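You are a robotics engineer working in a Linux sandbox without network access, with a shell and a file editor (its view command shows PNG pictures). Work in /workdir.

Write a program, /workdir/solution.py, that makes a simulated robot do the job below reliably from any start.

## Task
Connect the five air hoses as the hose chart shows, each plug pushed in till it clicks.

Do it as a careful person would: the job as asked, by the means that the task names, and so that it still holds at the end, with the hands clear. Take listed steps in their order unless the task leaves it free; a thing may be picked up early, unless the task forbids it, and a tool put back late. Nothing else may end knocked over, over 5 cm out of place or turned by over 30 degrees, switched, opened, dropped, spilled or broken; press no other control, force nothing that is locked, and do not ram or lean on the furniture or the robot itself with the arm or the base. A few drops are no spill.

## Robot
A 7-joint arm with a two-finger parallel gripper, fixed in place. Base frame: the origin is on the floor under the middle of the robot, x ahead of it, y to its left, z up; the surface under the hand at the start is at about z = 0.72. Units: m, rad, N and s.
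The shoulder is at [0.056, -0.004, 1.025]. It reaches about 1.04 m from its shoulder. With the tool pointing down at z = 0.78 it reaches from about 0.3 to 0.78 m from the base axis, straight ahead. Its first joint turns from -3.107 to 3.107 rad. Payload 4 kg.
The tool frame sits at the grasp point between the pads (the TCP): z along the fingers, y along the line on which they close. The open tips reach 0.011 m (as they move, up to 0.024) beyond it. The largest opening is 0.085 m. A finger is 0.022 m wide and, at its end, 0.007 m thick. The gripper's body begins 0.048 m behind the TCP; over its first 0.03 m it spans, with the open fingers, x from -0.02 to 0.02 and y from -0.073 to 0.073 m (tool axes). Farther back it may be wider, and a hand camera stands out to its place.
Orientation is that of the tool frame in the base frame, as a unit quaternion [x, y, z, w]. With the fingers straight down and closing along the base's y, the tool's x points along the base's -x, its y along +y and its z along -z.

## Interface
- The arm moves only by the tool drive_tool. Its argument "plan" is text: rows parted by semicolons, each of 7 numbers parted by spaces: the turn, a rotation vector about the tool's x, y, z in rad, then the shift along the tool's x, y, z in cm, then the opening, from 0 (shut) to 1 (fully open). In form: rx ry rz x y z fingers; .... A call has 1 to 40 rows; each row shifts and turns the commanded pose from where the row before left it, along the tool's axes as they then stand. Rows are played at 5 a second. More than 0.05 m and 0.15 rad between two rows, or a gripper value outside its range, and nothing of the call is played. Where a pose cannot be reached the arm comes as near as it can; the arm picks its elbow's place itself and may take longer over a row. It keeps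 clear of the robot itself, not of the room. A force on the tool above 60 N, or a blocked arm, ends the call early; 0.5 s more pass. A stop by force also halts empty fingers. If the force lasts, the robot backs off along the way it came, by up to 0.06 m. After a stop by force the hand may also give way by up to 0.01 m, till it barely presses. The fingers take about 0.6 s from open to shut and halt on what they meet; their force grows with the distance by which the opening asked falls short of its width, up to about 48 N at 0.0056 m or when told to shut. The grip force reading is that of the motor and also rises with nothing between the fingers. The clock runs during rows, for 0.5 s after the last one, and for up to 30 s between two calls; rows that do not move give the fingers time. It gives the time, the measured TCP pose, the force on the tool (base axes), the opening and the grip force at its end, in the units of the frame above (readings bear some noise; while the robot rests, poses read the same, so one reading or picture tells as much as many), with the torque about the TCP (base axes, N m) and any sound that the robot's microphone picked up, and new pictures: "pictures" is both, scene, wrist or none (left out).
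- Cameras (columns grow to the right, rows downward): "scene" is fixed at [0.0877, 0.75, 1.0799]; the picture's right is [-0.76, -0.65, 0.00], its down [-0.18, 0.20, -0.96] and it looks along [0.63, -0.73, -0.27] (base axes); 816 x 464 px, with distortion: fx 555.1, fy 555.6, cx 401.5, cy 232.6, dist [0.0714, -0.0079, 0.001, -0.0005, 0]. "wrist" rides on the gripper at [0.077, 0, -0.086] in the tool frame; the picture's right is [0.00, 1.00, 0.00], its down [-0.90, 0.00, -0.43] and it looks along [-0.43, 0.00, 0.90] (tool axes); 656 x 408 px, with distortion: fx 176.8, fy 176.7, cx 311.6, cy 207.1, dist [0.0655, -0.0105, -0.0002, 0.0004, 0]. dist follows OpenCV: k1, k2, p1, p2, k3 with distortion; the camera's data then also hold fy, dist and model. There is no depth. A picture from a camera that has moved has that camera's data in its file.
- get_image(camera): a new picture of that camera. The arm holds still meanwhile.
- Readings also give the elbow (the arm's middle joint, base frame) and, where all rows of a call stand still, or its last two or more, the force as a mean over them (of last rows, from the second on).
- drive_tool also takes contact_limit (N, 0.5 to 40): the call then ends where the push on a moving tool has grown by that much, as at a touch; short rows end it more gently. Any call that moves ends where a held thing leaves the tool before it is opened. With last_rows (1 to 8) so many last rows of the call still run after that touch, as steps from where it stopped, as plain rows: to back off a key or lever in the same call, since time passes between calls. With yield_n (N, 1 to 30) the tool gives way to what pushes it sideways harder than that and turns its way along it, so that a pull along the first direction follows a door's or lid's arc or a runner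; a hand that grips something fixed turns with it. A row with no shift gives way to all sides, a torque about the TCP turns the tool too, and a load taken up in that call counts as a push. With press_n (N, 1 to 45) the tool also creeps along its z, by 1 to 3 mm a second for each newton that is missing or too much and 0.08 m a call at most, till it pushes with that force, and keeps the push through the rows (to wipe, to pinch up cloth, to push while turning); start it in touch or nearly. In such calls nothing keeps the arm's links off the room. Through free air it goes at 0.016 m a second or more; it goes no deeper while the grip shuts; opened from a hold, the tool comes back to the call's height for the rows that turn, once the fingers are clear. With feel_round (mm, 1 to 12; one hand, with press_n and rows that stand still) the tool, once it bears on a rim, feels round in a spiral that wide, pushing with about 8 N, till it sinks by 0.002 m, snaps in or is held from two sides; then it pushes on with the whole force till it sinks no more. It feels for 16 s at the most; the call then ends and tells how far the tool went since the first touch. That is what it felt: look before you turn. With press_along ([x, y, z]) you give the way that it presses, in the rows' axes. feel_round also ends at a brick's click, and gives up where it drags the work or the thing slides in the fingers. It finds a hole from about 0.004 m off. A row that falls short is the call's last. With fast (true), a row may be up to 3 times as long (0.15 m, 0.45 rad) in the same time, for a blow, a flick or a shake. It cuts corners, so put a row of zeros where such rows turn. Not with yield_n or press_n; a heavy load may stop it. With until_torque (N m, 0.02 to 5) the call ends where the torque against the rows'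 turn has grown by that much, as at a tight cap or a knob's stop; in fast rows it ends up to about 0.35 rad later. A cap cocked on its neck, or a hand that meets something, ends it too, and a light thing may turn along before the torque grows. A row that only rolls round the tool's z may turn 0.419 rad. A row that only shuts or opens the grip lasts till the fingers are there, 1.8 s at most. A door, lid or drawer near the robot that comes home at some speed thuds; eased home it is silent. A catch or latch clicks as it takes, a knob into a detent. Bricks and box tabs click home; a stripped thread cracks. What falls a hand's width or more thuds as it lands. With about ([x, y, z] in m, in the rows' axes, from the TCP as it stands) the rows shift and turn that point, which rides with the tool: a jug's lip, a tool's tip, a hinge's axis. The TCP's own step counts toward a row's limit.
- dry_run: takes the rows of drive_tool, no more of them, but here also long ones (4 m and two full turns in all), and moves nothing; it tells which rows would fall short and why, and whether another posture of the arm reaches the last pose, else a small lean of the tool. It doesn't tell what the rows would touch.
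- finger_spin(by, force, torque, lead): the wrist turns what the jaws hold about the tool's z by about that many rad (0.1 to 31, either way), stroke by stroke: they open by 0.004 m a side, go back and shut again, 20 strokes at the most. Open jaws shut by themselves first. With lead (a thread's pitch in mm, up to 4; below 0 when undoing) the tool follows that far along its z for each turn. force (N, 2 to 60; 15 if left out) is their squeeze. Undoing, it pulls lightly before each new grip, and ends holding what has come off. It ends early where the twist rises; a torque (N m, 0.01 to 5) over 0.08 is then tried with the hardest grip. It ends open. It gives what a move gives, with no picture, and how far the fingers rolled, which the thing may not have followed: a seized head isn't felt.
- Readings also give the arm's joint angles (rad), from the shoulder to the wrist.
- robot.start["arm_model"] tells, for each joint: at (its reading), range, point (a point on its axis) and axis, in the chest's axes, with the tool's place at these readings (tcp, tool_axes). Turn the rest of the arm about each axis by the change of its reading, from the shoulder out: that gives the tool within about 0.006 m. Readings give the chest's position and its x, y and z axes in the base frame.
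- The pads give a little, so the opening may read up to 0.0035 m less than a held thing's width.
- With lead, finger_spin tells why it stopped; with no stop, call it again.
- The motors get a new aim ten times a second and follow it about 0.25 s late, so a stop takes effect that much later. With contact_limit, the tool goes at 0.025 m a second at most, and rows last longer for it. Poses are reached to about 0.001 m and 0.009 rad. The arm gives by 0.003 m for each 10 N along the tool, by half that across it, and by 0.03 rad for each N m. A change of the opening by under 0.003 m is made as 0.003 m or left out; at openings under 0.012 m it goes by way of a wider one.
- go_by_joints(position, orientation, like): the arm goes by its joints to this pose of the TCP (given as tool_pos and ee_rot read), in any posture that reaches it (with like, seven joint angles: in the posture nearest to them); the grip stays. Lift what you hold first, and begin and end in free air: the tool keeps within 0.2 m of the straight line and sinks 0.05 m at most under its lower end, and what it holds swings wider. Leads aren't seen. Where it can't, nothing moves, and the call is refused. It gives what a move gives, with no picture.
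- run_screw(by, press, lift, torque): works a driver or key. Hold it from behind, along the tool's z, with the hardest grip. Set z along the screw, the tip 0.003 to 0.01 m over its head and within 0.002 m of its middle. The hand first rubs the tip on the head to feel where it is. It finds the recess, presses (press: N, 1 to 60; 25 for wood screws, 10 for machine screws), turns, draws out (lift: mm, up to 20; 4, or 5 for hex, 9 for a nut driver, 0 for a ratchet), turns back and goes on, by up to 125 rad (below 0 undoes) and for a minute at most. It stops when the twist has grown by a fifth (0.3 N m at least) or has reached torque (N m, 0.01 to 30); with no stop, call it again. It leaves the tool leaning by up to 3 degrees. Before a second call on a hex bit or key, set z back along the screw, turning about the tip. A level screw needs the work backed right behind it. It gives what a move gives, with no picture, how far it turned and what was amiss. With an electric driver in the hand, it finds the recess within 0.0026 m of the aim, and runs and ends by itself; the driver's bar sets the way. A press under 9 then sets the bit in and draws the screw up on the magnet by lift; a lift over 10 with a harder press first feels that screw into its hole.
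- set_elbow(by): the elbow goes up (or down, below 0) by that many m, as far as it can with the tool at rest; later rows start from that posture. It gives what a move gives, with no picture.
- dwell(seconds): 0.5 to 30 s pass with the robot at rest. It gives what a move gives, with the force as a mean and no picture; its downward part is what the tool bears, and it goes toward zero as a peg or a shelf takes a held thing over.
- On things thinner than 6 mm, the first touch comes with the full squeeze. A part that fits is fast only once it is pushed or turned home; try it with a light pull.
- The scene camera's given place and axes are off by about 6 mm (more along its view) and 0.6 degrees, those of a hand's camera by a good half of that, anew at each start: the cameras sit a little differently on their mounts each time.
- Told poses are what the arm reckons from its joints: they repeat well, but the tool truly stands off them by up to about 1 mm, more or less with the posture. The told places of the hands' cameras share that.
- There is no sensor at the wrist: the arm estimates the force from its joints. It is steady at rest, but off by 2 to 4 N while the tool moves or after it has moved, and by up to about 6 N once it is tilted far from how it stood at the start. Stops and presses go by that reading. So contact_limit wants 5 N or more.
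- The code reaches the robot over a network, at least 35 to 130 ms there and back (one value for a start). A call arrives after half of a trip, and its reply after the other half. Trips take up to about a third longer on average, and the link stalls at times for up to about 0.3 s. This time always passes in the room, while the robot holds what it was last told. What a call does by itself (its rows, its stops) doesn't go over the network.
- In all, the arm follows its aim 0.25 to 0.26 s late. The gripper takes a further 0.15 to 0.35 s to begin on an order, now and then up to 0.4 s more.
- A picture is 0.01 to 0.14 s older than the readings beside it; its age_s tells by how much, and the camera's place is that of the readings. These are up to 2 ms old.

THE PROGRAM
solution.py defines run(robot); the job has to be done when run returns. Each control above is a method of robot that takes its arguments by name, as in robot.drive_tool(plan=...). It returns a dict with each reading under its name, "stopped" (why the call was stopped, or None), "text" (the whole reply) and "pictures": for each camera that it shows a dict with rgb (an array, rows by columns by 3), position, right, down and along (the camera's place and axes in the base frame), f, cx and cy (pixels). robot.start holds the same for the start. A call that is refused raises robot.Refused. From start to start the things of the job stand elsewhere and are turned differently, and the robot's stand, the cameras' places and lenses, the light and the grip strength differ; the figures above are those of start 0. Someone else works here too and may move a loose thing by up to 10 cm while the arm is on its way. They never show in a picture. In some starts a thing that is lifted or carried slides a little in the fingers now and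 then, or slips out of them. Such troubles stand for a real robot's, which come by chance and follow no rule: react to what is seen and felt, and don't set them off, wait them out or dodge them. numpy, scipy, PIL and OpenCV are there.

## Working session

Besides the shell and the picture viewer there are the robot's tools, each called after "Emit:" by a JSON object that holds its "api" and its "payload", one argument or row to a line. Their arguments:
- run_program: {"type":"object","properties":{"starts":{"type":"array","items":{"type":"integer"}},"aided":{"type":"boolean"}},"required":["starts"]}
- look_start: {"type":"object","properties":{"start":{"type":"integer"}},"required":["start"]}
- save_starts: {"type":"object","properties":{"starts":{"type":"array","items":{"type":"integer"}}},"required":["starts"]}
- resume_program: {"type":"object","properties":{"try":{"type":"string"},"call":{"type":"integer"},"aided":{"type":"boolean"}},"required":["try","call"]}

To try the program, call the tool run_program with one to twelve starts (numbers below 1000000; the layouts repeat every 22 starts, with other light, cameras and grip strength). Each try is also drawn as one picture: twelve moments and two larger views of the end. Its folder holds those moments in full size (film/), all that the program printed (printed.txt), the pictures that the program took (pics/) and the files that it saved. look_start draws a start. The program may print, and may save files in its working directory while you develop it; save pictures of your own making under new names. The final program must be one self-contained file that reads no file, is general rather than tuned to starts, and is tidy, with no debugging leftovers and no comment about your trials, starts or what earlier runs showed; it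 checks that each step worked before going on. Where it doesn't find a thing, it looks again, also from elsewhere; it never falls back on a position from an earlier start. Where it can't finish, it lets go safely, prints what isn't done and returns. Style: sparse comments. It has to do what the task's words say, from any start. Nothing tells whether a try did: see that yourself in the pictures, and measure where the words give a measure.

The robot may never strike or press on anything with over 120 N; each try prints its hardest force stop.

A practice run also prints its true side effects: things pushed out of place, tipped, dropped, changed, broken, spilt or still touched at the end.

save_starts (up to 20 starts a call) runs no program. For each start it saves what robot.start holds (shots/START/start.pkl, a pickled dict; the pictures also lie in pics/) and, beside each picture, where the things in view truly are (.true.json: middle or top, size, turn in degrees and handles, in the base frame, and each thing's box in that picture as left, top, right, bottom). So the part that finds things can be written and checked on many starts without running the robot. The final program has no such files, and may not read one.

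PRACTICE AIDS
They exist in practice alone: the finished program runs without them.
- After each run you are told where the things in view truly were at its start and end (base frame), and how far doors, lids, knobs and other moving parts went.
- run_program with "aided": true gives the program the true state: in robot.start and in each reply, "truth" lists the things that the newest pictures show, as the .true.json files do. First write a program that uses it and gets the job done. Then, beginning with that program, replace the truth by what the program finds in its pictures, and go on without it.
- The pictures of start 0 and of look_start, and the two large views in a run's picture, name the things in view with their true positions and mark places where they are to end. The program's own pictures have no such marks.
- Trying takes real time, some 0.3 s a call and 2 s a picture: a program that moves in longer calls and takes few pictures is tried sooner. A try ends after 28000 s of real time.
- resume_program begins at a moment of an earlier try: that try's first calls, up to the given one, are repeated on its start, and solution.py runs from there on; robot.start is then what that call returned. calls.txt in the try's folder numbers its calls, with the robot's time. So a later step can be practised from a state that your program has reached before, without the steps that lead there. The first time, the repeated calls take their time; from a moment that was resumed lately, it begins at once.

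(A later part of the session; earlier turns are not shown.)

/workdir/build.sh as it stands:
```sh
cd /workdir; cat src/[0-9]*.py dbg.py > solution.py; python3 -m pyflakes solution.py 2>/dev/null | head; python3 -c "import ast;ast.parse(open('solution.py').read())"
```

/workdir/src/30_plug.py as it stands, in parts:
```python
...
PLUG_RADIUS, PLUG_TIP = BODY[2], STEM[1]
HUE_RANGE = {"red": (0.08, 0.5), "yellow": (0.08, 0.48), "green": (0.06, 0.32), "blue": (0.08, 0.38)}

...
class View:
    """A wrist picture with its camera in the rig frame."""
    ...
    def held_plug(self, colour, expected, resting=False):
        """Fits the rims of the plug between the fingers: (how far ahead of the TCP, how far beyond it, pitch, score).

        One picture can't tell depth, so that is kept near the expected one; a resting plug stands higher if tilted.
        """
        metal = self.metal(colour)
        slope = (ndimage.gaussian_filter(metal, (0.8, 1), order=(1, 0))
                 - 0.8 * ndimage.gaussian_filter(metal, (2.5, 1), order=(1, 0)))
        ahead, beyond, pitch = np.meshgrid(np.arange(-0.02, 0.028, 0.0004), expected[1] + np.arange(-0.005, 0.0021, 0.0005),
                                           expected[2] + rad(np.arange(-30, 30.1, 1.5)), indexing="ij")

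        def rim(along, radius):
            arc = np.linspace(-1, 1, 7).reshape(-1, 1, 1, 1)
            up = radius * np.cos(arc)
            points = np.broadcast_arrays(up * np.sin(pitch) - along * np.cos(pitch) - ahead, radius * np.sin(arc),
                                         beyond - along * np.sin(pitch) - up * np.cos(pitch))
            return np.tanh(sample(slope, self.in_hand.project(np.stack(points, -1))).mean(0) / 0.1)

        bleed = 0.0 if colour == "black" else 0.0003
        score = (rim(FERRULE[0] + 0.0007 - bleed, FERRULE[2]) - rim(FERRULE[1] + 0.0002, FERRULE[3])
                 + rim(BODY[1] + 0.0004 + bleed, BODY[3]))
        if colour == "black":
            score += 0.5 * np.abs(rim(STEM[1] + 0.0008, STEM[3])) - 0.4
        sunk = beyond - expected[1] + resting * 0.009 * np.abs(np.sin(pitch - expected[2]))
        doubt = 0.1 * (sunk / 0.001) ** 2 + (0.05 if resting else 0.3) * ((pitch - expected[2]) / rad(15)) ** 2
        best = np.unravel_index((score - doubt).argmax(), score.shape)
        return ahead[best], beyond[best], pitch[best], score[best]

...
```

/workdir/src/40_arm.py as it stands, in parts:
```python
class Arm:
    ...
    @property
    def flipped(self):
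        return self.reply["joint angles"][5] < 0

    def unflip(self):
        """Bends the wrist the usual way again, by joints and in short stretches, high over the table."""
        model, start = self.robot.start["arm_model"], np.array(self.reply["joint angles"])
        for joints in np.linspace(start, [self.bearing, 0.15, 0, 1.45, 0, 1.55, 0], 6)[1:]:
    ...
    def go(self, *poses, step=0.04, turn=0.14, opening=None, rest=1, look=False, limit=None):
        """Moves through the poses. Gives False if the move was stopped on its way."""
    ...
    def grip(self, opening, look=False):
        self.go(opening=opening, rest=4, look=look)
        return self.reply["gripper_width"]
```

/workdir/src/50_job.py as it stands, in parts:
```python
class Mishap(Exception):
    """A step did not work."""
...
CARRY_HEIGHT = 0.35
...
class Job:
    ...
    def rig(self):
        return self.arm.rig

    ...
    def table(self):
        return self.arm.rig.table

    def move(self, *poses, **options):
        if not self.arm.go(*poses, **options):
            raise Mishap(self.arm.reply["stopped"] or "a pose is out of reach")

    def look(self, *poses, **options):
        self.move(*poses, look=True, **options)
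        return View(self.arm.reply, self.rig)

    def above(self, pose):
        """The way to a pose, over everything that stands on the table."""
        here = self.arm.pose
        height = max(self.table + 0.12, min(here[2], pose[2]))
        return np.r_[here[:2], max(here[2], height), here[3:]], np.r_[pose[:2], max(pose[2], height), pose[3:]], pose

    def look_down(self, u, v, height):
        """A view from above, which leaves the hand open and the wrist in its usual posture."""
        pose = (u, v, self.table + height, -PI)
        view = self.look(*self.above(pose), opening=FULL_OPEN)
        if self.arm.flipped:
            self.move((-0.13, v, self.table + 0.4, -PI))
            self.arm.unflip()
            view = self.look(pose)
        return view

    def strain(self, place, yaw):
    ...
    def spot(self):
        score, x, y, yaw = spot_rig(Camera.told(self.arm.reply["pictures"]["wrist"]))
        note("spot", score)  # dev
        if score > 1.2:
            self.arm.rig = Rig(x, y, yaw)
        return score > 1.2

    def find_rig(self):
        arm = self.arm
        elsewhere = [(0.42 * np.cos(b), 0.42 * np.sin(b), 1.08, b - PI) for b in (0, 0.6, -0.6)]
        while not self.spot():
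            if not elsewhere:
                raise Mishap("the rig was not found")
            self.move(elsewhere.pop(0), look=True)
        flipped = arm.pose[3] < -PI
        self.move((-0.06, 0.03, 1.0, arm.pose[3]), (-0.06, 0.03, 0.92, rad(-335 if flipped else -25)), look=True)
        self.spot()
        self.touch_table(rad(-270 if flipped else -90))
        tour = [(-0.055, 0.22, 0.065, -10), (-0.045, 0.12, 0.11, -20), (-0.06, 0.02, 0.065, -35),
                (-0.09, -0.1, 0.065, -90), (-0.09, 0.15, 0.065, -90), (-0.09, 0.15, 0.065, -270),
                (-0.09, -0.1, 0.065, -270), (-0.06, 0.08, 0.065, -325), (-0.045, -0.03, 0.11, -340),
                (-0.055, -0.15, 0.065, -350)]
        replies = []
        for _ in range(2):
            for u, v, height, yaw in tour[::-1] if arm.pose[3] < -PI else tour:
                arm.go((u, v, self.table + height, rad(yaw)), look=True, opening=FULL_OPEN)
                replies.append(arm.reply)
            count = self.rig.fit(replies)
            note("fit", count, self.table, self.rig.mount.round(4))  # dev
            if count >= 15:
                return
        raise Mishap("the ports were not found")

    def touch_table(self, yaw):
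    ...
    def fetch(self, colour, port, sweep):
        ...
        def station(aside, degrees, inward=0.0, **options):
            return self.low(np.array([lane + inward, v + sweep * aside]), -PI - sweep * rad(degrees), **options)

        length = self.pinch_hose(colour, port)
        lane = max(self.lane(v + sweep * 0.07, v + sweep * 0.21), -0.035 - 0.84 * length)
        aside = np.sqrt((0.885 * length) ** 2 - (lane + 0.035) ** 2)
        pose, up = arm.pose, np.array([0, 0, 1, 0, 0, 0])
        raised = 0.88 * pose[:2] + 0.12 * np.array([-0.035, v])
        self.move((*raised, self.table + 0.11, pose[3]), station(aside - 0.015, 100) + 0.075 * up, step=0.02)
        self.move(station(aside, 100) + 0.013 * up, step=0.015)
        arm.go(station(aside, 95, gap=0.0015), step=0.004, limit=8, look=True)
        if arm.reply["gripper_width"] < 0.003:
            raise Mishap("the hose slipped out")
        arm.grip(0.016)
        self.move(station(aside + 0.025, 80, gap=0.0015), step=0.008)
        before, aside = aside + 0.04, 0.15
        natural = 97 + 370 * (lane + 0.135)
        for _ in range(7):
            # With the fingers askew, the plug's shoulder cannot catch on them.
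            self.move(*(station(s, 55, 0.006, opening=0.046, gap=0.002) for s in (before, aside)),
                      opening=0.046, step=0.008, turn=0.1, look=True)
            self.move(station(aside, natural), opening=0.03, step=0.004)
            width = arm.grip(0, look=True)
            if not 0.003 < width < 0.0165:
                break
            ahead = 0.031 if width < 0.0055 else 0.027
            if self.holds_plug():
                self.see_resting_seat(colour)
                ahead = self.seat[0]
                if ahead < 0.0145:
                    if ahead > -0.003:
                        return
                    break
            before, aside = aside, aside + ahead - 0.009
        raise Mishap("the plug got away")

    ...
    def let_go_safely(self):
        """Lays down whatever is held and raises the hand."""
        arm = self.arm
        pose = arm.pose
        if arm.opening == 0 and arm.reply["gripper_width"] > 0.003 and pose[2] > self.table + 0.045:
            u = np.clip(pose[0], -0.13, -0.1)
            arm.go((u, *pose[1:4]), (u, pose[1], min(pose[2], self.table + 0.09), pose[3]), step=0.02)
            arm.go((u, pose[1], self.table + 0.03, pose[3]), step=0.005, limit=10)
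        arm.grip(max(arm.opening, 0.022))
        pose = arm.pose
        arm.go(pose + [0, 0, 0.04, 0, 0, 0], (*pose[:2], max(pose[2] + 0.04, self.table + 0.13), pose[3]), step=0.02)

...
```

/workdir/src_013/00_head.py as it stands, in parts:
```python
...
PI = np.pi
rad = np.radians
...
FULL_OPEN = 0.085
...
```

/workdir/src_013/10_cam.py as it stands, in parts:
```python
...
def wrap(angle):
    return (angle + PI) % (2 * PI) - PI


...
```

```bash
cd /workdir; cp -r src src_016; python3 - <<'E'
import re
def sub(f,a,b):
    s=open(f).read(); assert s.count(a)==1,(f,a,s.count(a)); open(f,'w').write(s.replace(a,b))
A='src/40_arm.py'; J='src/50_job.py'; P='src/30_plug.py'
sub(A,'''    def flipped(self):
        return self.reply["joint angles"][5] < 0

    def unflip(self):
        """Bends the wrist the usual way again, by joints and in short stretches, high over the table."""
        model,''','''    def tangled(self):
        """Whether the shoulder or the wrist is bent the way that soon brings a joint to its end."""
        joints = self.reply["joint angles"]
        return joints[1] < -0.1 or joints[5] < 0 or abs(wrap(joints[0] - self.bearing)) > 1.7

    def untangle(self):
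        """Rises high over the table and goes to the usual posture, by joints and in short stretches."""
        pose = self.pose
        self.go((*pose[:2], self.rig.table + 0.42, pose[3]))
        model,''')
sub(J,'''        view = self.look(*self.above(pose), opening=FULL_OPEN)
        if self.arm.flipped:
            self.move((-0.13, v, self.table + 0.4, -PI))
            self.arm.unflip()
            view = self.look(pose)
        return view
''','''        if self.arm.go(*self.above(pose), opening=FULL_OPEN, look=True) and not self.arm.tangled:
            return View(self.arm.reply, self.rig)
        self.arm.untangle()
        self.arm.go((u, v, self.table + CARRY_HEIGHT, -PI), pose)
        return self.look()
''')
sub(J,'''        while not self.spot():
            if not elsewhere:
                raise Mishap("the rig was not found")
            self.move(elsewhere.pop(0), look=True)
        flipped = arm.pose[3] < -PI
        self.move((-0.06, 0.03, 1.0, arm.pose[3]), (-0.06, 0.03, 0.92, rad(-335 if flipped else -25)), look=True)
        self.spot()
        self.touch_table(rad(-270 if flipped else -90))
''','''        found = self.spot()
        if arm.tangled:
            arm.untangle()
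        while not found:
            if not elsewhere:
                raise Mishap("the rig was not found")
            self.move(elsewhere.pop(0), look=True)
            found = self.spot()
        wound = arm.pose[3] < -PI
        self.move((-0.06, 0.03, 1.0, arm.pose[3]), (-0.06, 0.03, 0.92, rad(-335 if wound else -25)), look=True)
        self.spot()
        self.touch_table(rad(-270 if wound else -90))
''')
sub(J,'''        before, aside = aside + 0.04, 0.15
        natural = 97 + 370 * (lane + 0.135)
        for _ in range(7):''','''        before = aside + 0.04
        aside = max(0.142 + 1.1 * (lane + 0.135) - 0.006 * self.failures[colour], before)
        natural = 97 + 370 * (lane + 0.135)
        for _ in range(8):''')
sub(J,'''            ahead = 0.031 if width < 0.0055 else 0.027
''','''            ahead = 0.023
''')
sub(J,'''            u = np.clip(pose[0], -0.13, -0.1)
''','''            u = np.clip(pose[0], -0.13, -0.1) if np.cos(pose[3]) < 0.5 else -0.06
''')
sub(P,'''        best = np.unravel_index((score - doubt).argmax(), score.shape)
''','''        doubt[pitch > max(expected[2], STEEPEST)] = np.inf
        best = np.unravel_index((score - doubt).argmax(), score.shape)
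''')
sub(P,'''HUE_RANGE =''','''STEEPEST = rad(22)
HUE_RANGE =''')
E
grep -n "flipped\|unflip" src/*.py; ./tr.sh 16.127 1 2000 110 | grep -A14 "hose \[" | head -120
```

```text
  hose [-0.173  0.2    0.724] -174 1.0 0.138
60 150s fetch/pinch_hose [-0.1730 0.2009 0.7769] -174 0 0 w34.3 F[-1 -1 0] q-0.4 
61 152s fetch/pinch_hose [-0.1731 0.2007 0.7470] -174 0 0 w34.3 F[-1 -1 0] q-0.4 
62 154s fetch/pinch_hose [-0.1730 0.2008 0.7472] -174 0 0 w4.3 F[-1 -1 1] q-0.4 
63 158s fetch [-0.1345 0.1424 0.8204] -80 0 0 w4.3 F[1 1 -2] q1.1 
64 160s fetch [-0.1351 0.1271 0.7587] -80 0 0 w4.3 F[1 0 1] q1.0 
65 162s fetch [-0.1358 0.1272 0.7457] -85 0 0 w4.3 F[-1 0 2] q0.9 P
66 164s fetch [-0.1358 0.1271 0.7457] -85 0 0 w15.7 F[-1 0 1] q0.9 
67 165s fetch [-0.1354 0.1020 0.7456] -100 0 0 w15.7 F[0 -1 -0] q0.8 
68 168s fetch [-0.1291 0.0481 0.7443] -125 0 0 w46.4 F[0 0 0] q0.7 P
69 170s fetch [-0.1355 0.0476 0.7453] -83 0 0 w30.5 F[0 0 -1] q1.1 
70 172s fetch [-0.1355 0.0476 0.7453] -83 0 0 w4.3 F[0 0 -1] q1.1 P
71 175s fetch [-0.1295 0.0257 0.7441] -125 0 0 w46.4 F[-4 1 -1] q0.7 P
72 177s fetch [-0.1351 0.0263 0.7457] -83 0 0 w30.5 F[-1 0 -0] q1.2 
73 180s fetch [-0.1352 0.0263 0.7457] -83 0 0 w14.9 F[-1 0 -0] q1.2 P
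  seat red True 0.0216 0.0174 -3.1 2.08 
74 183s fetch [-0.1296 0.0137 0.7442] -125 0 0 w46.7 F[0 0 0] q0.8 P
75 185s fetch [-0.1351 0.0132 0.7457] -83 0 0 w29.7 F[-1 1 -1] q1.2 
--
  hose [-0.173  0.259  0.724] -175 1.0 0.139
112 278s fetch/pinch_hose [-0.1735 0.2594 0.7768] -175 0 0 w34.3 F[0 0 0] q-0.6 
113 280s fetch/pinch_hose [-0.1718 0.2592 0.7466] -175 0 0 w34.3 F[-1 -1 1] q-0.6 
114 282s fetch/pinch_hose [-0.1717 0.2592 0.7468] -174 0 0 w4.3 F[-1 -1 1] q-0.5 
115 286s fetch [-0.1426 0.2179 0.8204] -80 0 0 w4.3 F[3 -1 -3] q0.8 
116 288s fetch [-0.1445 0.2020 0.7581] -80 0 0 w4.3 F[-1 -1 -1] q0.7 
117 290s fetch [-0.1447 0.2029 0.7463] -85 0 0 w4.3 F[0 0 2] q0.7 P
118 292s fetch [-0.1447 0.2029 0.7463] -85 0 0 w15.7 F[0 -1 1] q0.7 
119 294s fetch [-0.1446 0.1770 0.7459] -100 0 0 w15.7 F[-1 1 0] q0.6 
120 297s fetch [-0.1391 0.1077 0.7438] -125 0 0 w46.4 F[0 0 -1] q0.4 P
121 299s fetch [-0.1446 0.1084 0.7457] -86 0 0 w30.5 F[0 -1 0] q0.8 
122 301s fetch [-0.1446 0.1084 0.7457] -86 0 0 w4.3 F[0 -1 0] q0.8 P
123 303s fetch [-0.1384 0.0862 0.7442] -125 0 0 w46.4 F[0 0 0] q0.5 P
124 305s fetch [-0.1442 0.0858 0.7456] -86 0 0 w30.5 F[1 0 0] q0.8 
125 307s fetch [-0.1443 0.0859 0.7456] -86 0 0 w14.9 F[1 0 0] q0.8 P
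  seat yellow True 0.0160 0.0178 -1.5 1.97 
126 310s fetch [-0.1391 0.0791 0.7433] -125 0 0 w46.4 F[-1 0 -0] q0.5 P
127 312s fetch [-0.1448 0.0798 0.7452] -86 0 0 w30.5 F[0 0 -1] q0.9 
--
  hose [-0.173  0.123  0.724] 166 1.0 0.139
175 435s fetch/pinch_hose [-0.1730 0.1229 0.7764] 166 0 0 w33.5 F[-1 -1 1] q-1.4 
176 437s fetch/pinch_hose [-0.1731 0.1228 0.7463] 166 0 0 w33.5 F[1 -1 1] q-1.5 
177 440s fetch/pinch_hose [-0.1729 0.1228 0.7465] 166 0 0 w4.3 F[2 0 1] q-1.5 
178 444s fetch [-0.1340 0.0706 0.8192] -80 0 0 w4.3 F[0 1 -0] q0.5 
179 446s fetch [-0.1350 0.0552 0.7580] -80 0 0 w4.3 F[-1 0 1] q0.4 
180 448s fetch [-0.1356 0.0551 0.7459] -85 0 0 w4.3 F[-1 -1 0] q0.2 P
181 450s fetch [-0.1351 0.0552 0.7450] -85 0 0 w15.7 F[0 -1 0] q0.2 
182 451s fetch [-0.1347 0.0302 0.7454] -100 0 0 w15.7 F[0 0 -0] q0.0 
183 454s fetch [-0.1292 -0.0236 0.7434] -125 0 0 w46.4 F[0 1 -1] q-0.1 P
184 456s fetch [-0.1348 -0.0234 0.7452] -83 0 0 w30.5 F[0 -1 -0] q0.5 
185 458s fetch [-0.1348 -0.0234 0.7452] -83 0 0 w9.7 F[0 0 -0] q0.5 P
186 461s fetch [-0.1293 -0.0417 0.7439] -125 0 0 w45.6 F[-1 0 2] q-0.1 P
187 463s fetch [-0.1351 -0.0423 0.7451] -83 0 0 w29.7 F[-1 0 0] q0.6 
188 465s fetch [-0.1351 -0.0423 0.7451] -83 0 0 w14.9 F[0 0 0] q0.6 P
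  seat black True -0.0040 0.0168 -5.9 2.72 
  MISHAP black the plug got away
189 468s let_go_safely [-0.1351 -0.0420 0.7452] -83 0 0 w21.9 F[-1 -1 0] q0.6 
--
  hose [-0.164  0.072  0.724] -119 1.0 0.142
198 490s fetch/pinch_hose [-0.1640 0.0720 0.7768] -119 0 0 w34.3 F[-1 0 1] q-0.2 
199 492s fetch/pinch_hose [-0.1644 0.0726 0.7467] -119 0 0 w34.3 F[1 0 0] q-0.4 
200 494s fetch/pinch_hose [-0.1641 0.0728 0.7467] -119 0 0 w4.1 F[3 1 1] q-0.4 
201 496s fetch [-0.1317 0.0655 0.8197] -80 0 0 w3.5 F[7 4 -6] q0.6 
202 498s fetch [-0.1351 0.0487 0.7589] -80 0 0 w3.5 F[-2 0 1] q0.4 
203 500s fetch [-0.1348 0.0490 0.7464] -85 0 0 w3.5 F[-2 -1 1] q0.3 P
204 502s fetch [-0.1346 0.0492 0.7459] -85 0 0 w15.9 F[0 0 0] q0.3 
205 503s fetch [-0.1343 0.0243 0.7461] -100 0 0 w15.7 F[-1 0 1] q0.1 
206 506s fetch [-0.1287 -0.0233 0.7440] -125 0 0 w45.6 F[-1 0 0] q-0.1 P
207 508s fetch [-0.1347 -0.0233 0.7461] -83 0 0 w29.7 F[-1 0 -1] q0.5 
208 510s fetch [-0.1347 -0.0233 0.7461] -83 0 0 w14.9 F[-1 0 -1] q0.5 P
  seat black True 0.0044 0.0173 -7.5 2.65 
209 514s  [-0.0750 -0.0292 0.8206] -30 0 0 w14.9 F[-1 1 -1] q1.7 
210 516s insert [-0.0616 0.0008 0.8071] 0 8 0 w14.9 F[-1 0 -1] q1.9 
211 518s line_up [-0.0506 0.0002 0.7769] 0 8 0 w14.9 F[0 0 -1] q1.9 P
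  seat black False 0.0044 0.0173 -7.5 2.56 
212 520s insert [-0.0351 0.0007 0.7767] 0 8 0 w14.9 F[-1 0 1] q1.9 
--
  hose [-0.173 -0.13   0.724] 176 1.0 0.138
254 628s fetch/pinch_hose [-0.1736 -0.1301 0.7767] 176 0 0 w34.0 F[-1 0 -0] q-0.1 
255 630s fetch/pinch_hose [-0.1727 -0.1307 0.7469] 176 0 0 w34.0 F[-2 1 1] q-0.1 
256 632s fetch/pinch_hose [-0.1727 -0.1309 0.7466] 176 0 0 w4.9 F[0 -1 0] q-0.1 
257 636s fetch [-0.1479 -0.1005 0.8202] 80 0 0 w4.9 F[5 0 -3] q-1.3 
258 638s fetch [-0.1509 -0.0849 0.7582] 80 0 0 w4.9 F[-1 -1 1] q-1.4 
259 640s fetch [-0.1510 -0.0858 0.7460] 85 0 0 w4.9 F[-1 0 2] q-1.3 P
260 642s fetch [-0.1509 -0.0857 0.7461] 85 0 0 w15.7 F[-1 0 2] q-1.3 
261 643s fetch [-0.1506 -0.0604 0.7458] 100 0 0 w15.7 F[0 0 1] q-1.2 
262 647s fetch [-0.1448 0.0243 0.7443] 125 0 0 w45.6 F[0 -4 -0] q-1.2 P
263 649s fetch [-0.1511 0.0246 0.7457] 89 0 0 w30.5 F[0 1 -1] q-1.5 
264 651s fetch [-0.1510 0.0245 0.7458] 89 0 0 w14.3 F[-1 1 0] q-1.5 P
  seat green True -0.0056 0.0175 -4.5 2.33 
  MISHAP green the plug got away
265 653s let_go_safely [-0.1510 0.0245 0.7458] 89 0 0 w21.9 F[-1 1 0] q-1.5 
266 655s let_go_safely [-0.1503 0.0247 0.8504] 89 0 0 w21.9 F[0 0 -1] q-1.6 
267 660s survey/look_down [-0.0598 0.2498 0.8502] 180 0 0 w85.3 F[0 0 -0] q-0.8 P
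268 662s survey/look_down [-0.0600 0.1795 0.8508] 180 0 0 w85.3 F[-1 1 -1] q-0.7 P
--
  hose [-0.166 -0.098  0.724] 127 0.94 0.139
274 674s fetch/pinch_hose [-0.1663 -0.0975 0.7767] 128 0 0 w33.5 F[1 0 1] q-0.7 
275 676s fetch/pinch_hose [-0.1662 -0.0980 0.7468] 128 0 0 w33.5 F[0 0 0] q-0.7 
276 678s fetch/pinch_hose [-0.1663 -0.0979 0.7470] 127 0 0 w5.1 F[-2 0 1] q-0.7 
277 681s fetch [-0.1508 -0.1004 0.8202] 80 0 0 w4.9 F[2 0 -1] q-1.2 
278 682s fetch [-0.1512 -0.0846 0.7588] 80 0 0 w5.1 F[-1 1 2] q-1.2 
279 684s fetch [-0.1513 -0.0854 0.7463] 85 0 0 w5.1 F[0 0 2] q-1.2 P
280 686s fetch [-0.1513 -0.0853 0.7463] 85 0 0 w15.9 F[0 0 1] q-1.2 
281 688s fetch [-0.1509 -0.0608 0.7463] 100 0 0 w15.9 F[-1 -1 -1] q-1.1 
282 691s fetch [-0.1449 0.0244 0.7443] 125 0 0 w45.9 F[1 -4 0] q-1.0 P
283 693s fetch [-0.1508 0.0249 0.7453] 89 0 0 w30.0 F[-2 0 1] q-1.3 
284 695s fetch [-0.1508 0.0249 0.7453] 89 0 0 w14.9 F[-1 -1 0] q-1.3 P
  seat green True -0.0132 0.0175 -3.0 2.07 
  MISHAP green the plug got away
285 697s let_go_safely [-0.1508 0.0249 0.7453] 89 0 0 w22.4 F[-2 0 0] q-1.3 
286 699s let_go_safely [-0.1508 0.0243 0.8505] 89 0 0 w22.4 F[-1 0 -1] q-1.5 
287 704s survey/look_down [-0.0608 0.2507 0.8507] -180 0 0 w85.3 F[0 0 0] q-0.7 P
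288 706s survey/look_down [-0.0606 0.1798 0.8502] -180 0 0 w85.3 F[-2 0 0] q-0.6 P
--
  hose [-0.166 -0.104  0.724] 122 0.89 0.139
294 718s fetch/pinch_hose [-0.1665 -0.1039 0.7771] 122 0 0 w33.5 F[0 0 1] q-0.6 
295 720s fetch/pinch_hose [-0.1665 -0.1038 0.7475] 122 0 0 w33.5 F[0 -1 0] q-0.6 
296 722s fetch/pinch_hose [-0.1661 -0.1039 0.7475] 122 0 0 w4.3 F[0 -1 -1] q-0.6 
297 725s fetch [-0.1445 -0.1014 0.8203] 81 0 0 w4.3 F[11 -1 -8] q-1.1 
298 727s fetch [-0.1510 -0.0854 0.7587] 80 0 0 w4.3 F[0 0 0] q-1.1 
```

```bash
cd /workdir; python3 - <<'E'
def sub(f,a,b):
    s=open(f).read(); assert s.count(a)==1,(f,a,s.count(a)); open(f,'w').write(s.replace(a,b))
J='src/50_job.py'
sub(J,'''            # With the fingers askew, the plug's shoulder cannot catch on them.
            self.move(*(station(s, 55, 0.006, opening=0.046, gap=0.002) for s in (before, aside)),
                      opening=0.046, step=0.008, turn=0.1, look=True)
''','''            if aside > before:
                # With the fingers askew, the plug's shoulder cannot catch on them.
                self.move(*(station(s, 55, 0.006, opening=0.046, gap=0.002) for s in (before, aside)),
                          opening=0.046, step=0.008, turn=0.1)
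            else:
                arm.grip(0.024)
''')
sub(J,'''                if ahead < 0.0145:
                    if ahead > -0.003:
                        return
                    break
''','''                if -0.003 < ahead < 0.0145:
                    return
''')
sub(J,'''        arm.go(station(aside, 95, gap=0.0015), step=0.004, limit=8, look=True)
''','''        arm.go(station(aside, 95, gap=0.0015), step=0.004, limit=8)
''')
sub(J,'''        before = aside + 0.04
        aside = max(0.142 + 1.1 * (lane + 0.135) - 0.006 * self.failures[colour], before)
''','''        before = aside + 0.04
        aside = max(0.142 + 1.1 * (lane + 0.135) - 0.006 * self.failures[colour], before + 0.005)
''')
E
sh build.sh
```

```text
(no output)
```

Emit:
{"api": "run_program", "payload": {
  "starts": [121,110,111,112,114,116]
}}

```text
start 121: the program ran to its end; ended at 771 s after 319 calls; force stops 0; side effects: none; picture: runs/019_start121/film.png
truly, at the start (base frame, m): black air hose middle [0.196, 0.591, 0.724]; black hose plug middle [0.128, 0.47, 0.727], turned -29.0 degrees; black hose plug middle [0.261, 0.713, 0.727], turned 153.0 degrees; yellow air hose middle [0.248, 0.522, 0.724]; yellow hose plug middle [0.13, 0.431, 0.727], turned -52.0 degrees; yellow hose plug middle [0.366, 0.613, 0.727], turned 128.0 degrees; red air hose middle [0.233, 0.635, 0.729]; red hose plug middle [0.093, 0.585, 0.727], turned 111.0 degrees; red hose plug middle [0.37, 0.692, 0.728], turned -73.0 degrees; green air hose middle [0.702, 0.042, 0.724]; green hose plug middle [0.602, -0.053, 0.727], turned -49.0 degrees; green hose plug middle [0.793, 0.146, 0.727], turned 141.0 degrees; blue air hose middle [0.707, 0.159, 0.724]; blue hose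 plug middle [0.591, 0.085, 0.727], turned -61.0 degrees; blue hose plug middle [0.81, 0.25, 0.727], turned 135.0 degrees
truly, at the end (base frame, m): black air hose middle [0.347, 0.289, 0.756]; black hose plug middle [0.446, 0.293, 0.76], turned 134.0 degrees; black hose plug middle [0.357, 0.382, 0.76], turned 136.0 degrees; yellow air hose middle [0.281, 0.365, 0.76]; yellow hose plug middle [0.264, 0.475, 0.76], turned 136.0 degrees; yellow hose plug middle [0.395, 0.344, 0.76], turned 135.0 degrees; red air hose middle [0.31, 0.326, 0.756]; red hose plug middle [0.305, 0.432, 0.76], turned -47.0 degrees; red hose plug middle [0.42, 0.319, 0.76], turned 133.0 degrees; green air hose middle [0.444, 0.188, 0.756]; green hose plug middle [0.534, 0.205, 0.76], turned 135.0 degrees; green hose plug middle [0.471, 0.268, 0.76], turned 135.0 degrees; blue air hose middle [0.483, 0.152, 0.756]; blue hose plug middle [0.579, 0.159, 0.76], turned 135.0 degrees; blue hose plug middle [0.497, 0.242, 0.76], turned 134.0 degrees; hose chart middle [0.632, 0.47, 0.853], turned -41.0 degrees
truly, parts that move: card tray right inner wall turns from 90 (shut) to 0 (open) degrees: 0 at the start, 0 to 0 on the way, 0 at the end
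137   MISHAP yellow stopped in row 6: the held thing left the tool; the commanded pose is

start 110: the program ran to its end; ended at 747 s after 301 calls; force stops 0; side effects: none; picture: runs/019_start110/film.png
truly, at the start (base frame, m): black air hose middle [0.699, 0.413, 0.724]; black hose plug middle [0.561, 0.422, 0.727], turned -93.0 degrees; black hose plug middle [0.837, 0.407, 0.727], turned 87.0 degrees; yellow air hose middle [0.715, 0.296, 0.724]; yellow hose plug middle [0.57, 0.265, 0.727], turned -79.0 degrees; yellow hose plug middle [0.861, 0.324, 0.727], turned 101.0 degrees; red air hose middle [0.646, 0.358, 0.724]; red hose plug middle [0.497, 0.352, 0.727], turned -88.0 degrees; red hose plug middle [0.794, 0.365, 0.727], turned 92.0 degrees; green air hose middle [0.746, -0.281, 0.724]; green hose plug middle [0.613, -0.243, 0.727], turned -106.0 degrees; green hose plug middle [0.88, -0.319, 0.727], turned 74.0 degrees; blue air hose middle [0.614, -0.312, 0.726]; blue hose plug middle [0.49, -0.373, 0.728], turned -65.0 degrees; blue hose plug middle [0.736, -0.246, 0.728], turned 119.0 degrees
truly, at the end (base frame, m): black air hose middle [0.55, 0.059, 0.763]; black hose plug middle [0.622, 0.118, 0.76], turned 91.0 degrees; black hose plug middle [0.622, -0.008, 0.76], turned 90.0 degrees; yellow air hose middle [0.557, 0.161, 0.752]; yellow hose plug middle [0.622, 0.25, 0.76], turned 91.0 degrees; yellow hose plug middle [0.621, 0.065, 0.76], turned 89.0 degrees; red air hose middle [0.549, 0.114, 0.757]; red hose plug middle [0.622, 0.19, 0.76], turned 91.0 degrees; red hose plug middle [0.621, 0.029, 0.76], turned 88.0 degrees; green air hose middle [0.548, -0.077, 0.756]; green hose plug middle [0.622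, -0.133, 0.76], turned 89.0 degrees; green hose plug middle [0.622, -0.044, 0.76], turned 89.0 degrees; blue air hose middle [0.548, -0.139, 0.766]; blue hose plug middle [0.622, -0.197, 0.76], turned -90.0 degrees; blue hose plug middle [0.622, -0.08, 0.76], turned -90.0 degrees; hose chart middle [0.902, 0.034, 0.853], turned -97.0 degrees
truly, parts that move: card tray right inner wall turns from 90 (shut) to 0 (open) degrees: 0 at the start, 0 to 0 on the way, 0 at the end; card tray right wall top turns from 90 (shut) to 0 (open) degrees: 0 at the start, 0 to 0 on the way, 0 at the end

start 111: the program ran to its end; ended at 716 s after 294 calls; force stops 0; side effects: none; picture: runs/019_start111/film.png
truly, at the start (base frame, m): black air hose middle [0.113, 0.637, 0.724]; black hose plug middle [0.016, 0.538, 0.727], turned -44.0 degrees; black hose plug middle [0.206, 0.739, 0.727], turned 137.0 degrees; yellow air hose middle [0.225, 0.601, 0.73]; yellow hose plug middle [0.122, 0.494, 0.728], turned -59.0 degrees; yellow hose plug middle [0.32, 0.716, 0.728], turned 146.0 degrees; red air hose middle [0.134, 0.507, 0.727]; red hose plug middle [0.206, 0.379, 0.728], turned -162.0 degrees; red hose plug middle [0.031, 0.611, 0.728], turned 47.0 degrees; green air hose middle [0.735, 0.177, 0.724]; green hose plug middle [0.643, 0.073, 0.727], turned -42.0 degrees; green hose plug middle [0.826, 0.281, 0.727], turned 139.0 degrees; blue air hose middle [0.69, 0.117, 0.729]; blue hose plug middle [0.57, 0.047, 0.727], turned 122.0 degrees; blue hose plug middle [0.81, 0.186, 0.727], turned -62.0 degrees; hose chart middle [0.679, 0.553, 0.853], turned -55.0 degrees
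truly, at the end (base frame, m): black air hose middle [0.312, 0.324, 0.764]; black hose plug middle [0.322, 0.417, 0.76], turned 136.0 degrees; black hose plug middle [0.41, 0.328, 0.76], turned 134.0 degrees; yellow air hose middle [0.246, 0.4, 0.754]; yellow hose plug middle [0.228, 0.51, 0.76], turned 137.0 degrees; yellow hose plug middle [0.359, 0.379, 0.76], turned 134.0 degrees; red air hose middle [0.273, 0.362, 0.757]; red hose plug middle [0.385, 0.354, 0.76], turned 134.0 degrees; red hose plug middle [0.271, 0.468, 0.76], turned 136.0 degrees; green air hose middle [0.408, 0.223, 0.76]; green hose plug middle [0.499, 0.24, 0.76], turned 135.0 degrees; green hose plug middle [0.436, 0.302, 0.76], turned 136.0 degrees; blue air hose middle [0.451, 0.182, 0.76]; blue hose plug middle [0.544, 0.195, 0.76], turned -47.0 degrees; blue hose plug middle [0.461, 0.277, 0.76], turned -45.0 degrees
truly, parts that move: card tray right inner wall turns from 90 (shut) to 0 (open) degrees: 0 at the start, 0 to 0 on the way, 0 at the end; card tray right wall top turns from 90 (shut) to 0 (open) degrees: 0 at the start, 0 to 0 on the way, 0 at the end; card tray right front ear turns from 90 (shut) to 0 (open) degrees: 0 at the start, 0 to 0 on the way, 0 at the end

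start 112: the program ran to its end; ended at 725 s after 300 calls; force stops 0; side effects: none; picture: runs/019_start112/film.png
truly, at the start (base frame, m): black air hose middle [0.58, 0.456, 0.724]; black hose plug middle [0.441, 0.457, 0.727], turned -90.0 degrees; black hose plug middle [0.718, 0.456, 0.727], turned 90.0 degrees; yellow air hose middle [0.587, 0.319, 0.725]; yellow hose plug middle [0.442, 0.288, 0.727], turned -79.0 degrees; yellow hose plug middle [0.732, 0.351, 0.733], turned 103.0 degrees; red air hose middle [0.683, 0.358, 0.724]; red hose plug middle [0.54, 0.396, 0.727], turned -108.0 degrees; green air hose middle [0.695, -0.269, 0.724]; green hose plug middle [0.561, -0.302, 0.727], turned -76.0 degrees; green hose plug middle [0.829, -0.235, 0.727], turned 104.0 degrees; blue air hose middle [0.577, -0.242, 0.724]; blue hose plug middle [0.438, -0.239, 0.727], turned -91.0 degrees; blue hose plug middle [0.715, -0.243, 0.727], turned 89.0 degrees; hose chart middle [0.802, 0.074, 0.853], turned -84.0 degrees
truly, at the end (base frame, m): black air hose middle [0.499, 0.109, 0.762]; black hose plug middle [0.571, 0.168, 0.76], turned 91.0 degrees; black hose plug middle [0.571, 0.042, 0.76], turned 90.0 degrees; yellow air hose middle [0.508, 0.21, 0.752]; yellow hose plug middle [0.572, 0.3, 0.76], turned 91.0 degrees; yellow hose plug middle [0.572, 0.114, 0.76], turned 89.0 degrees; red air hose middle [0.499, 0.164, 0.757]; red hose plug middle [0.572, 0.24, 0.76], turned 91.0 degrees; red hose plug middle [0.571, 0.078, 0.76], turned 89.0 degrees; green air hose middle [0.496, -0.031, 0.756]; green hose plug middle [0.572, -0.083, 0.76], turned 90.0 degrees; green hose plug middle [0.571, 0.006, 0.76], turned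 90.0 degrees; blue air hose middle [0.499, -0.084, 0.756]; blue hose plug middle [0.572, -0.147, 0.76], turned 89.0 degrees; blue hose plug middle [0.572, -0.03, 0.76], turned 89.0 degrees; hose chart middle [0.802, 0.074, 0.853], turned -84.0 degrees
truly, parts that move: card tray right inner wall turns from 90 (shut) to 0 (open) degrees: 0 at the start, 0 to 0 on the way, 0 at the end; card tray right wall top turns from 90 (shut) to 0 (open) degrees: 0 at the start, 0 to 0 on the way, 0 at the end; card tray right front ear turns from 90 (shut) to 0 (open) degrees: 0 at the start, 0 to 0 on the way, 0 at the end; card tray right outer wall turns from 90 (shut) to 0 (open) degrees: 0 at the start, 0 to 0 on the way, 0 at the end

start 114: the program ran to its end; ended at 804 s after 328 calls; force stops 0; side effects: none; picture: runs/019_start114/film.png
truly, at the start (base frame, m): black air hose middle [0.053, 0.647, 0.724]; black hose plug middle [-0.04, 0.544, 0.727], turned -42.0 degrees; black hose plug middle [0.144, 0.751, 0.727], turned 138.0 degrees; yellow air hose middle [0.155, 0.569, 0.724]; yellow hose plug middle [0.037, 0.479, 0.727], turned -53.0 degrees; yellow hose plug middle [0.274, 0.658, 0.727], turned 127.0 degrees; red air hose middle [0.232, 0.667, 0.724]; red hose plug middle [0.105, 0.589, 0.727], turned -58.0 degrees; red hose plug middle [0.358, 0.744, 0.727], turned 122.0 degrees; green air hose middle [0.584, 0.231, 0.724]; green hose plug middle [0.484, 0.135, 0.727], turned -46.0 degrees; green hose plug middle [0.685, 0.326, 0.727], turned 133.0 degrees; blue air hose middle [0.538, 0.137, 0.724]; blue hose plug middle [0.45, 0.029, 0.727], turned -39.0 degrees; blue hose plug middle [0.623, 0.245, 0.727],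 turned 141.0 degrees
truly, at the end (base frame, m): black air hose middle [0.241, 0.324, 0.763]; black hose plug middle [0.251, 0.417, 0.76], turned 136.0 degrees; black hose plug middle [0.339, 0.328, 0.76], turned 134.0 degrees; yellow air hose middle [0.174, 0.401, 0.752]; yellow hose plug middle [0.157, 0.51, 0.76], turned 136.0 degrees; yellow hose plug middle [0.288, 0.379, 0.76], turned 133.0 degrees; red air hose middle [0.203, 0.363, 0.757]; red hose plug middle [0.2, 0.468, 0.76], turned 136.0 degrees; red hose plug middle [0.314, 0.354, 0.76], turned 134.0 degrees; green air hose middle [0.336, 0.227, 0.752]; green hose plug middle [0.428, 0.24, 0.76], turned 134.0 degrees; green hose plug middle [0.365, 0.303, 0.76], turned 134.0 degrees; blue air hose middle [0.376, 0.189, 0.76]; blue hose plug middle [0.473, 0.195, 0.76], turned 134.0 degrees; blue hose plug middle [0.391, 0.277, 0.76], turned 135.0 degrees; hose chart middle [0.545, 0.557, 0.853], turned -46.0 degrees
truly, parts that move: card tray right inner wall turns from 90 (shut) to 0 (open) degrees: 0 at the start, 0 to 0 on the way, 0 at the end; card tray right wall top turns from 90 (shut) to 0 (open) degrees: 0 at the start, 0 to 0 on the way, 0 at the end; card tray right front ear turns from 90 (shut) to 0 (open) degrees: 0 at the start, 0 to 0 on the way, 0 at the end
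209   INSERT from behind black P True False

start 116: the program ran to its end; ended at 725 s after 296 calls; force stops 0; side effects: none; picture: runs/019_start116/film.png
truly, at the start (base frame, m): black air hose middle [0.532, 0.24, 0.727]; black hose plug middle [0.408, 0.299, 0.728], turned -120.0 degrees; black hose plug middle [0.665, 0.203, 0.728], turned 80.0 degrees; yellow air hose middle [0.452, 0.159, 0.724]; yellow hose plug middle [0.305, 0.145, 0.727], turned -85.0 degrees; yellow hose plug middle [0.6, 0.173, 0.727], turned 95.0 degrees; red air hose middle [0.455, 0.247, 0.724]; red hose plug middle [0.308, 0.225, 0.727], turned -81.0 degrees; red hose plug middle [0.602, 0.269, 0.727], turned 98.0 degrees; green air hose middle [0.465, -0.439, 0.727]; green hose plug middle [0.336, -0.491, 0.728], turned -68.0 degrees; green hose plug middle [0.593, -0.386, 0.728], turned 112.0 degrees; blue air hose middle [0.476, -0.446, 0.724]; blue hose plug middle [0.34, -0.417, 0.727], turned -101.0 degrees; blue hose plug middle [0.612, -0.471, 0.727], turned 79.0 degrees; hose chart middle [0.656, -0.136, 0.853], turned -87.0 degrees
truly, at the end (base frame, m): black air hose middle [0.351, -0.093, 0.763]; black hose plug middle [0.422, -0.158, 0.76], turned -91.0 degrees; black hose plug middle [0.422, -0.032, 0.76], turned 90.0 degrees; yellow air hose middle [0.357, 0.01, 0.752]; yellow hose plug middle [0.422, 0.1, 0.76], turned 91.0 degrees; yellow hose plug middle [0.422, -0.086, 0.76], turned 89.0 degrees; red air hose middle [0.35, -0.036, 0.759]; red hose plug middle [0.422, -0.122, 0.76], turned 89.0 degrees; red hose plug middle [0.422, 0.04, 0.76], turned 91.0 degrees; green air hose middle [0.346, -0.239, 0.764]; green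 hose plug middle [0.422, -0.283, 0.76], turned -90.0 degrees; green hose plug middle [0.422, -0.194, 0.76], turned -90.0 degrees; blue air hose middle [0.348, -0.284, 0.757]; blue hose plug middle [0.421, -0.347, 0.76], turned 89.0 degrees; blue hose plug middle [0.421, -0.23, 0.76], turned 89.0 degrees; hose chart middle [0.656, -0.136, 0.853], turned -87.0 degrees
truly, parts that move: card tray right inner wall turns from 90 (shut) to 0 (open) degrees: 0 at the start, 0 to 0 on the way, 0 at the end
```

```bash
cd /workdir; ls runs | tail -8; for s in 121 110 111 112 114 116; do echo == $s; cat runs/019_start$s/printed.txt | head; grep "survey" runs/019_start$s/trace.txt | grep -v "^[0-9]" | tail -10 | awk '{printf "%s %s %s; ", $2,$3,$4}'; echo; done
```

```text
016_start131
017_start127
019_start110
019_start111
019_start112
019_start114
019_start116
019_start121
== 121
137   MISHAP yellow stopped in row 6: the held thing left the tool; the commanded pose is 
P [-0.01 -0.0105]; AIR [-0.011 -0.0105]; 1 [-0.01 -0.0105]; OPEN [-0.01 -0.0105]; 2 [-0.011 -0.01; SHUT [-0.0115 -0.0115]; 3 [-0.01 -0.0105]; PUSH [-0.01 -0.0105]; 4 [-0.01 -0.01]; BACK [-0.0095 -0.01; 
== 110
P [-0.0095 -0.01; AIR [-0.01 -0.01]; 1 [-0.011 -0.011]; OPEN [-0.01 -0.0105]; 2 [-0.0115 -0.0115]; SHUT [-0.011 -0.011]; 3 [-0.0095 -0.01; PUSH [-0.011 -0.0105]; 4 [-0.0105 -0.0105]; BACK [-0.01 -0.0105]; 
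== 111
P [-0.01 -0.0105]; AIR [-0.0105 -0.01; 1 [-0.0105 -0.0105]; OPEN [-0.011 -0.0115]; 2 [-0.01 -0.01]; SHUT [-0.01 -0.01]; 3 [-0.0105 -0.0105]; PUSH [-0.01 -0.01]; 4 [-0.01 -0.01]; BACK [-0.01 -0.01]; 
== 112
P [-0.0115 -0.0115]; AIR [-0.011 -0.0115]; 1 [-0.01 -0.0105]; OPEN [-0.01 -0.0105]; 2 [-0.0115 -0.0115]; SHUT [-0.0105 -0.0105]; 3 [-0.0115 -0.0115]; PUSH [-0.011 -0.011]; 4 [-0.0105 -0.0105]; BACK [-0.011 -0.0115]; 
== 114
209   INSERT from behind black P True False
P [-0.0105 -0.011; AIR [-0.01 -0.0095]; 1 [-0.0105 -0.0105]; OPEN [-0.01 -0.01]; 2 [-0.01 -0.01]; SHUT [-0.01 -0.0095]; 3 [-0.01 -0.01]; PUSH [-0.0095 -0.0095]; 4 [-0.0095 -0.01; BACK [-0.0095 -0.0095]; 
== 116
P [-0.01 -0.01]; AIR [-0.0095 -0.0105]; 1 [-0.01 -0.0105]; OPEN [-0.01 -0.0105]; 2 [-0.0105 -0.011; SHUT [-0.01 -0.0095]; 3 [-0.01 -0.01]; PUSH [-0.01 -0.01]; 4 [-0.011 -0.0105]; BACK [-0.011 -0.011]; 
```

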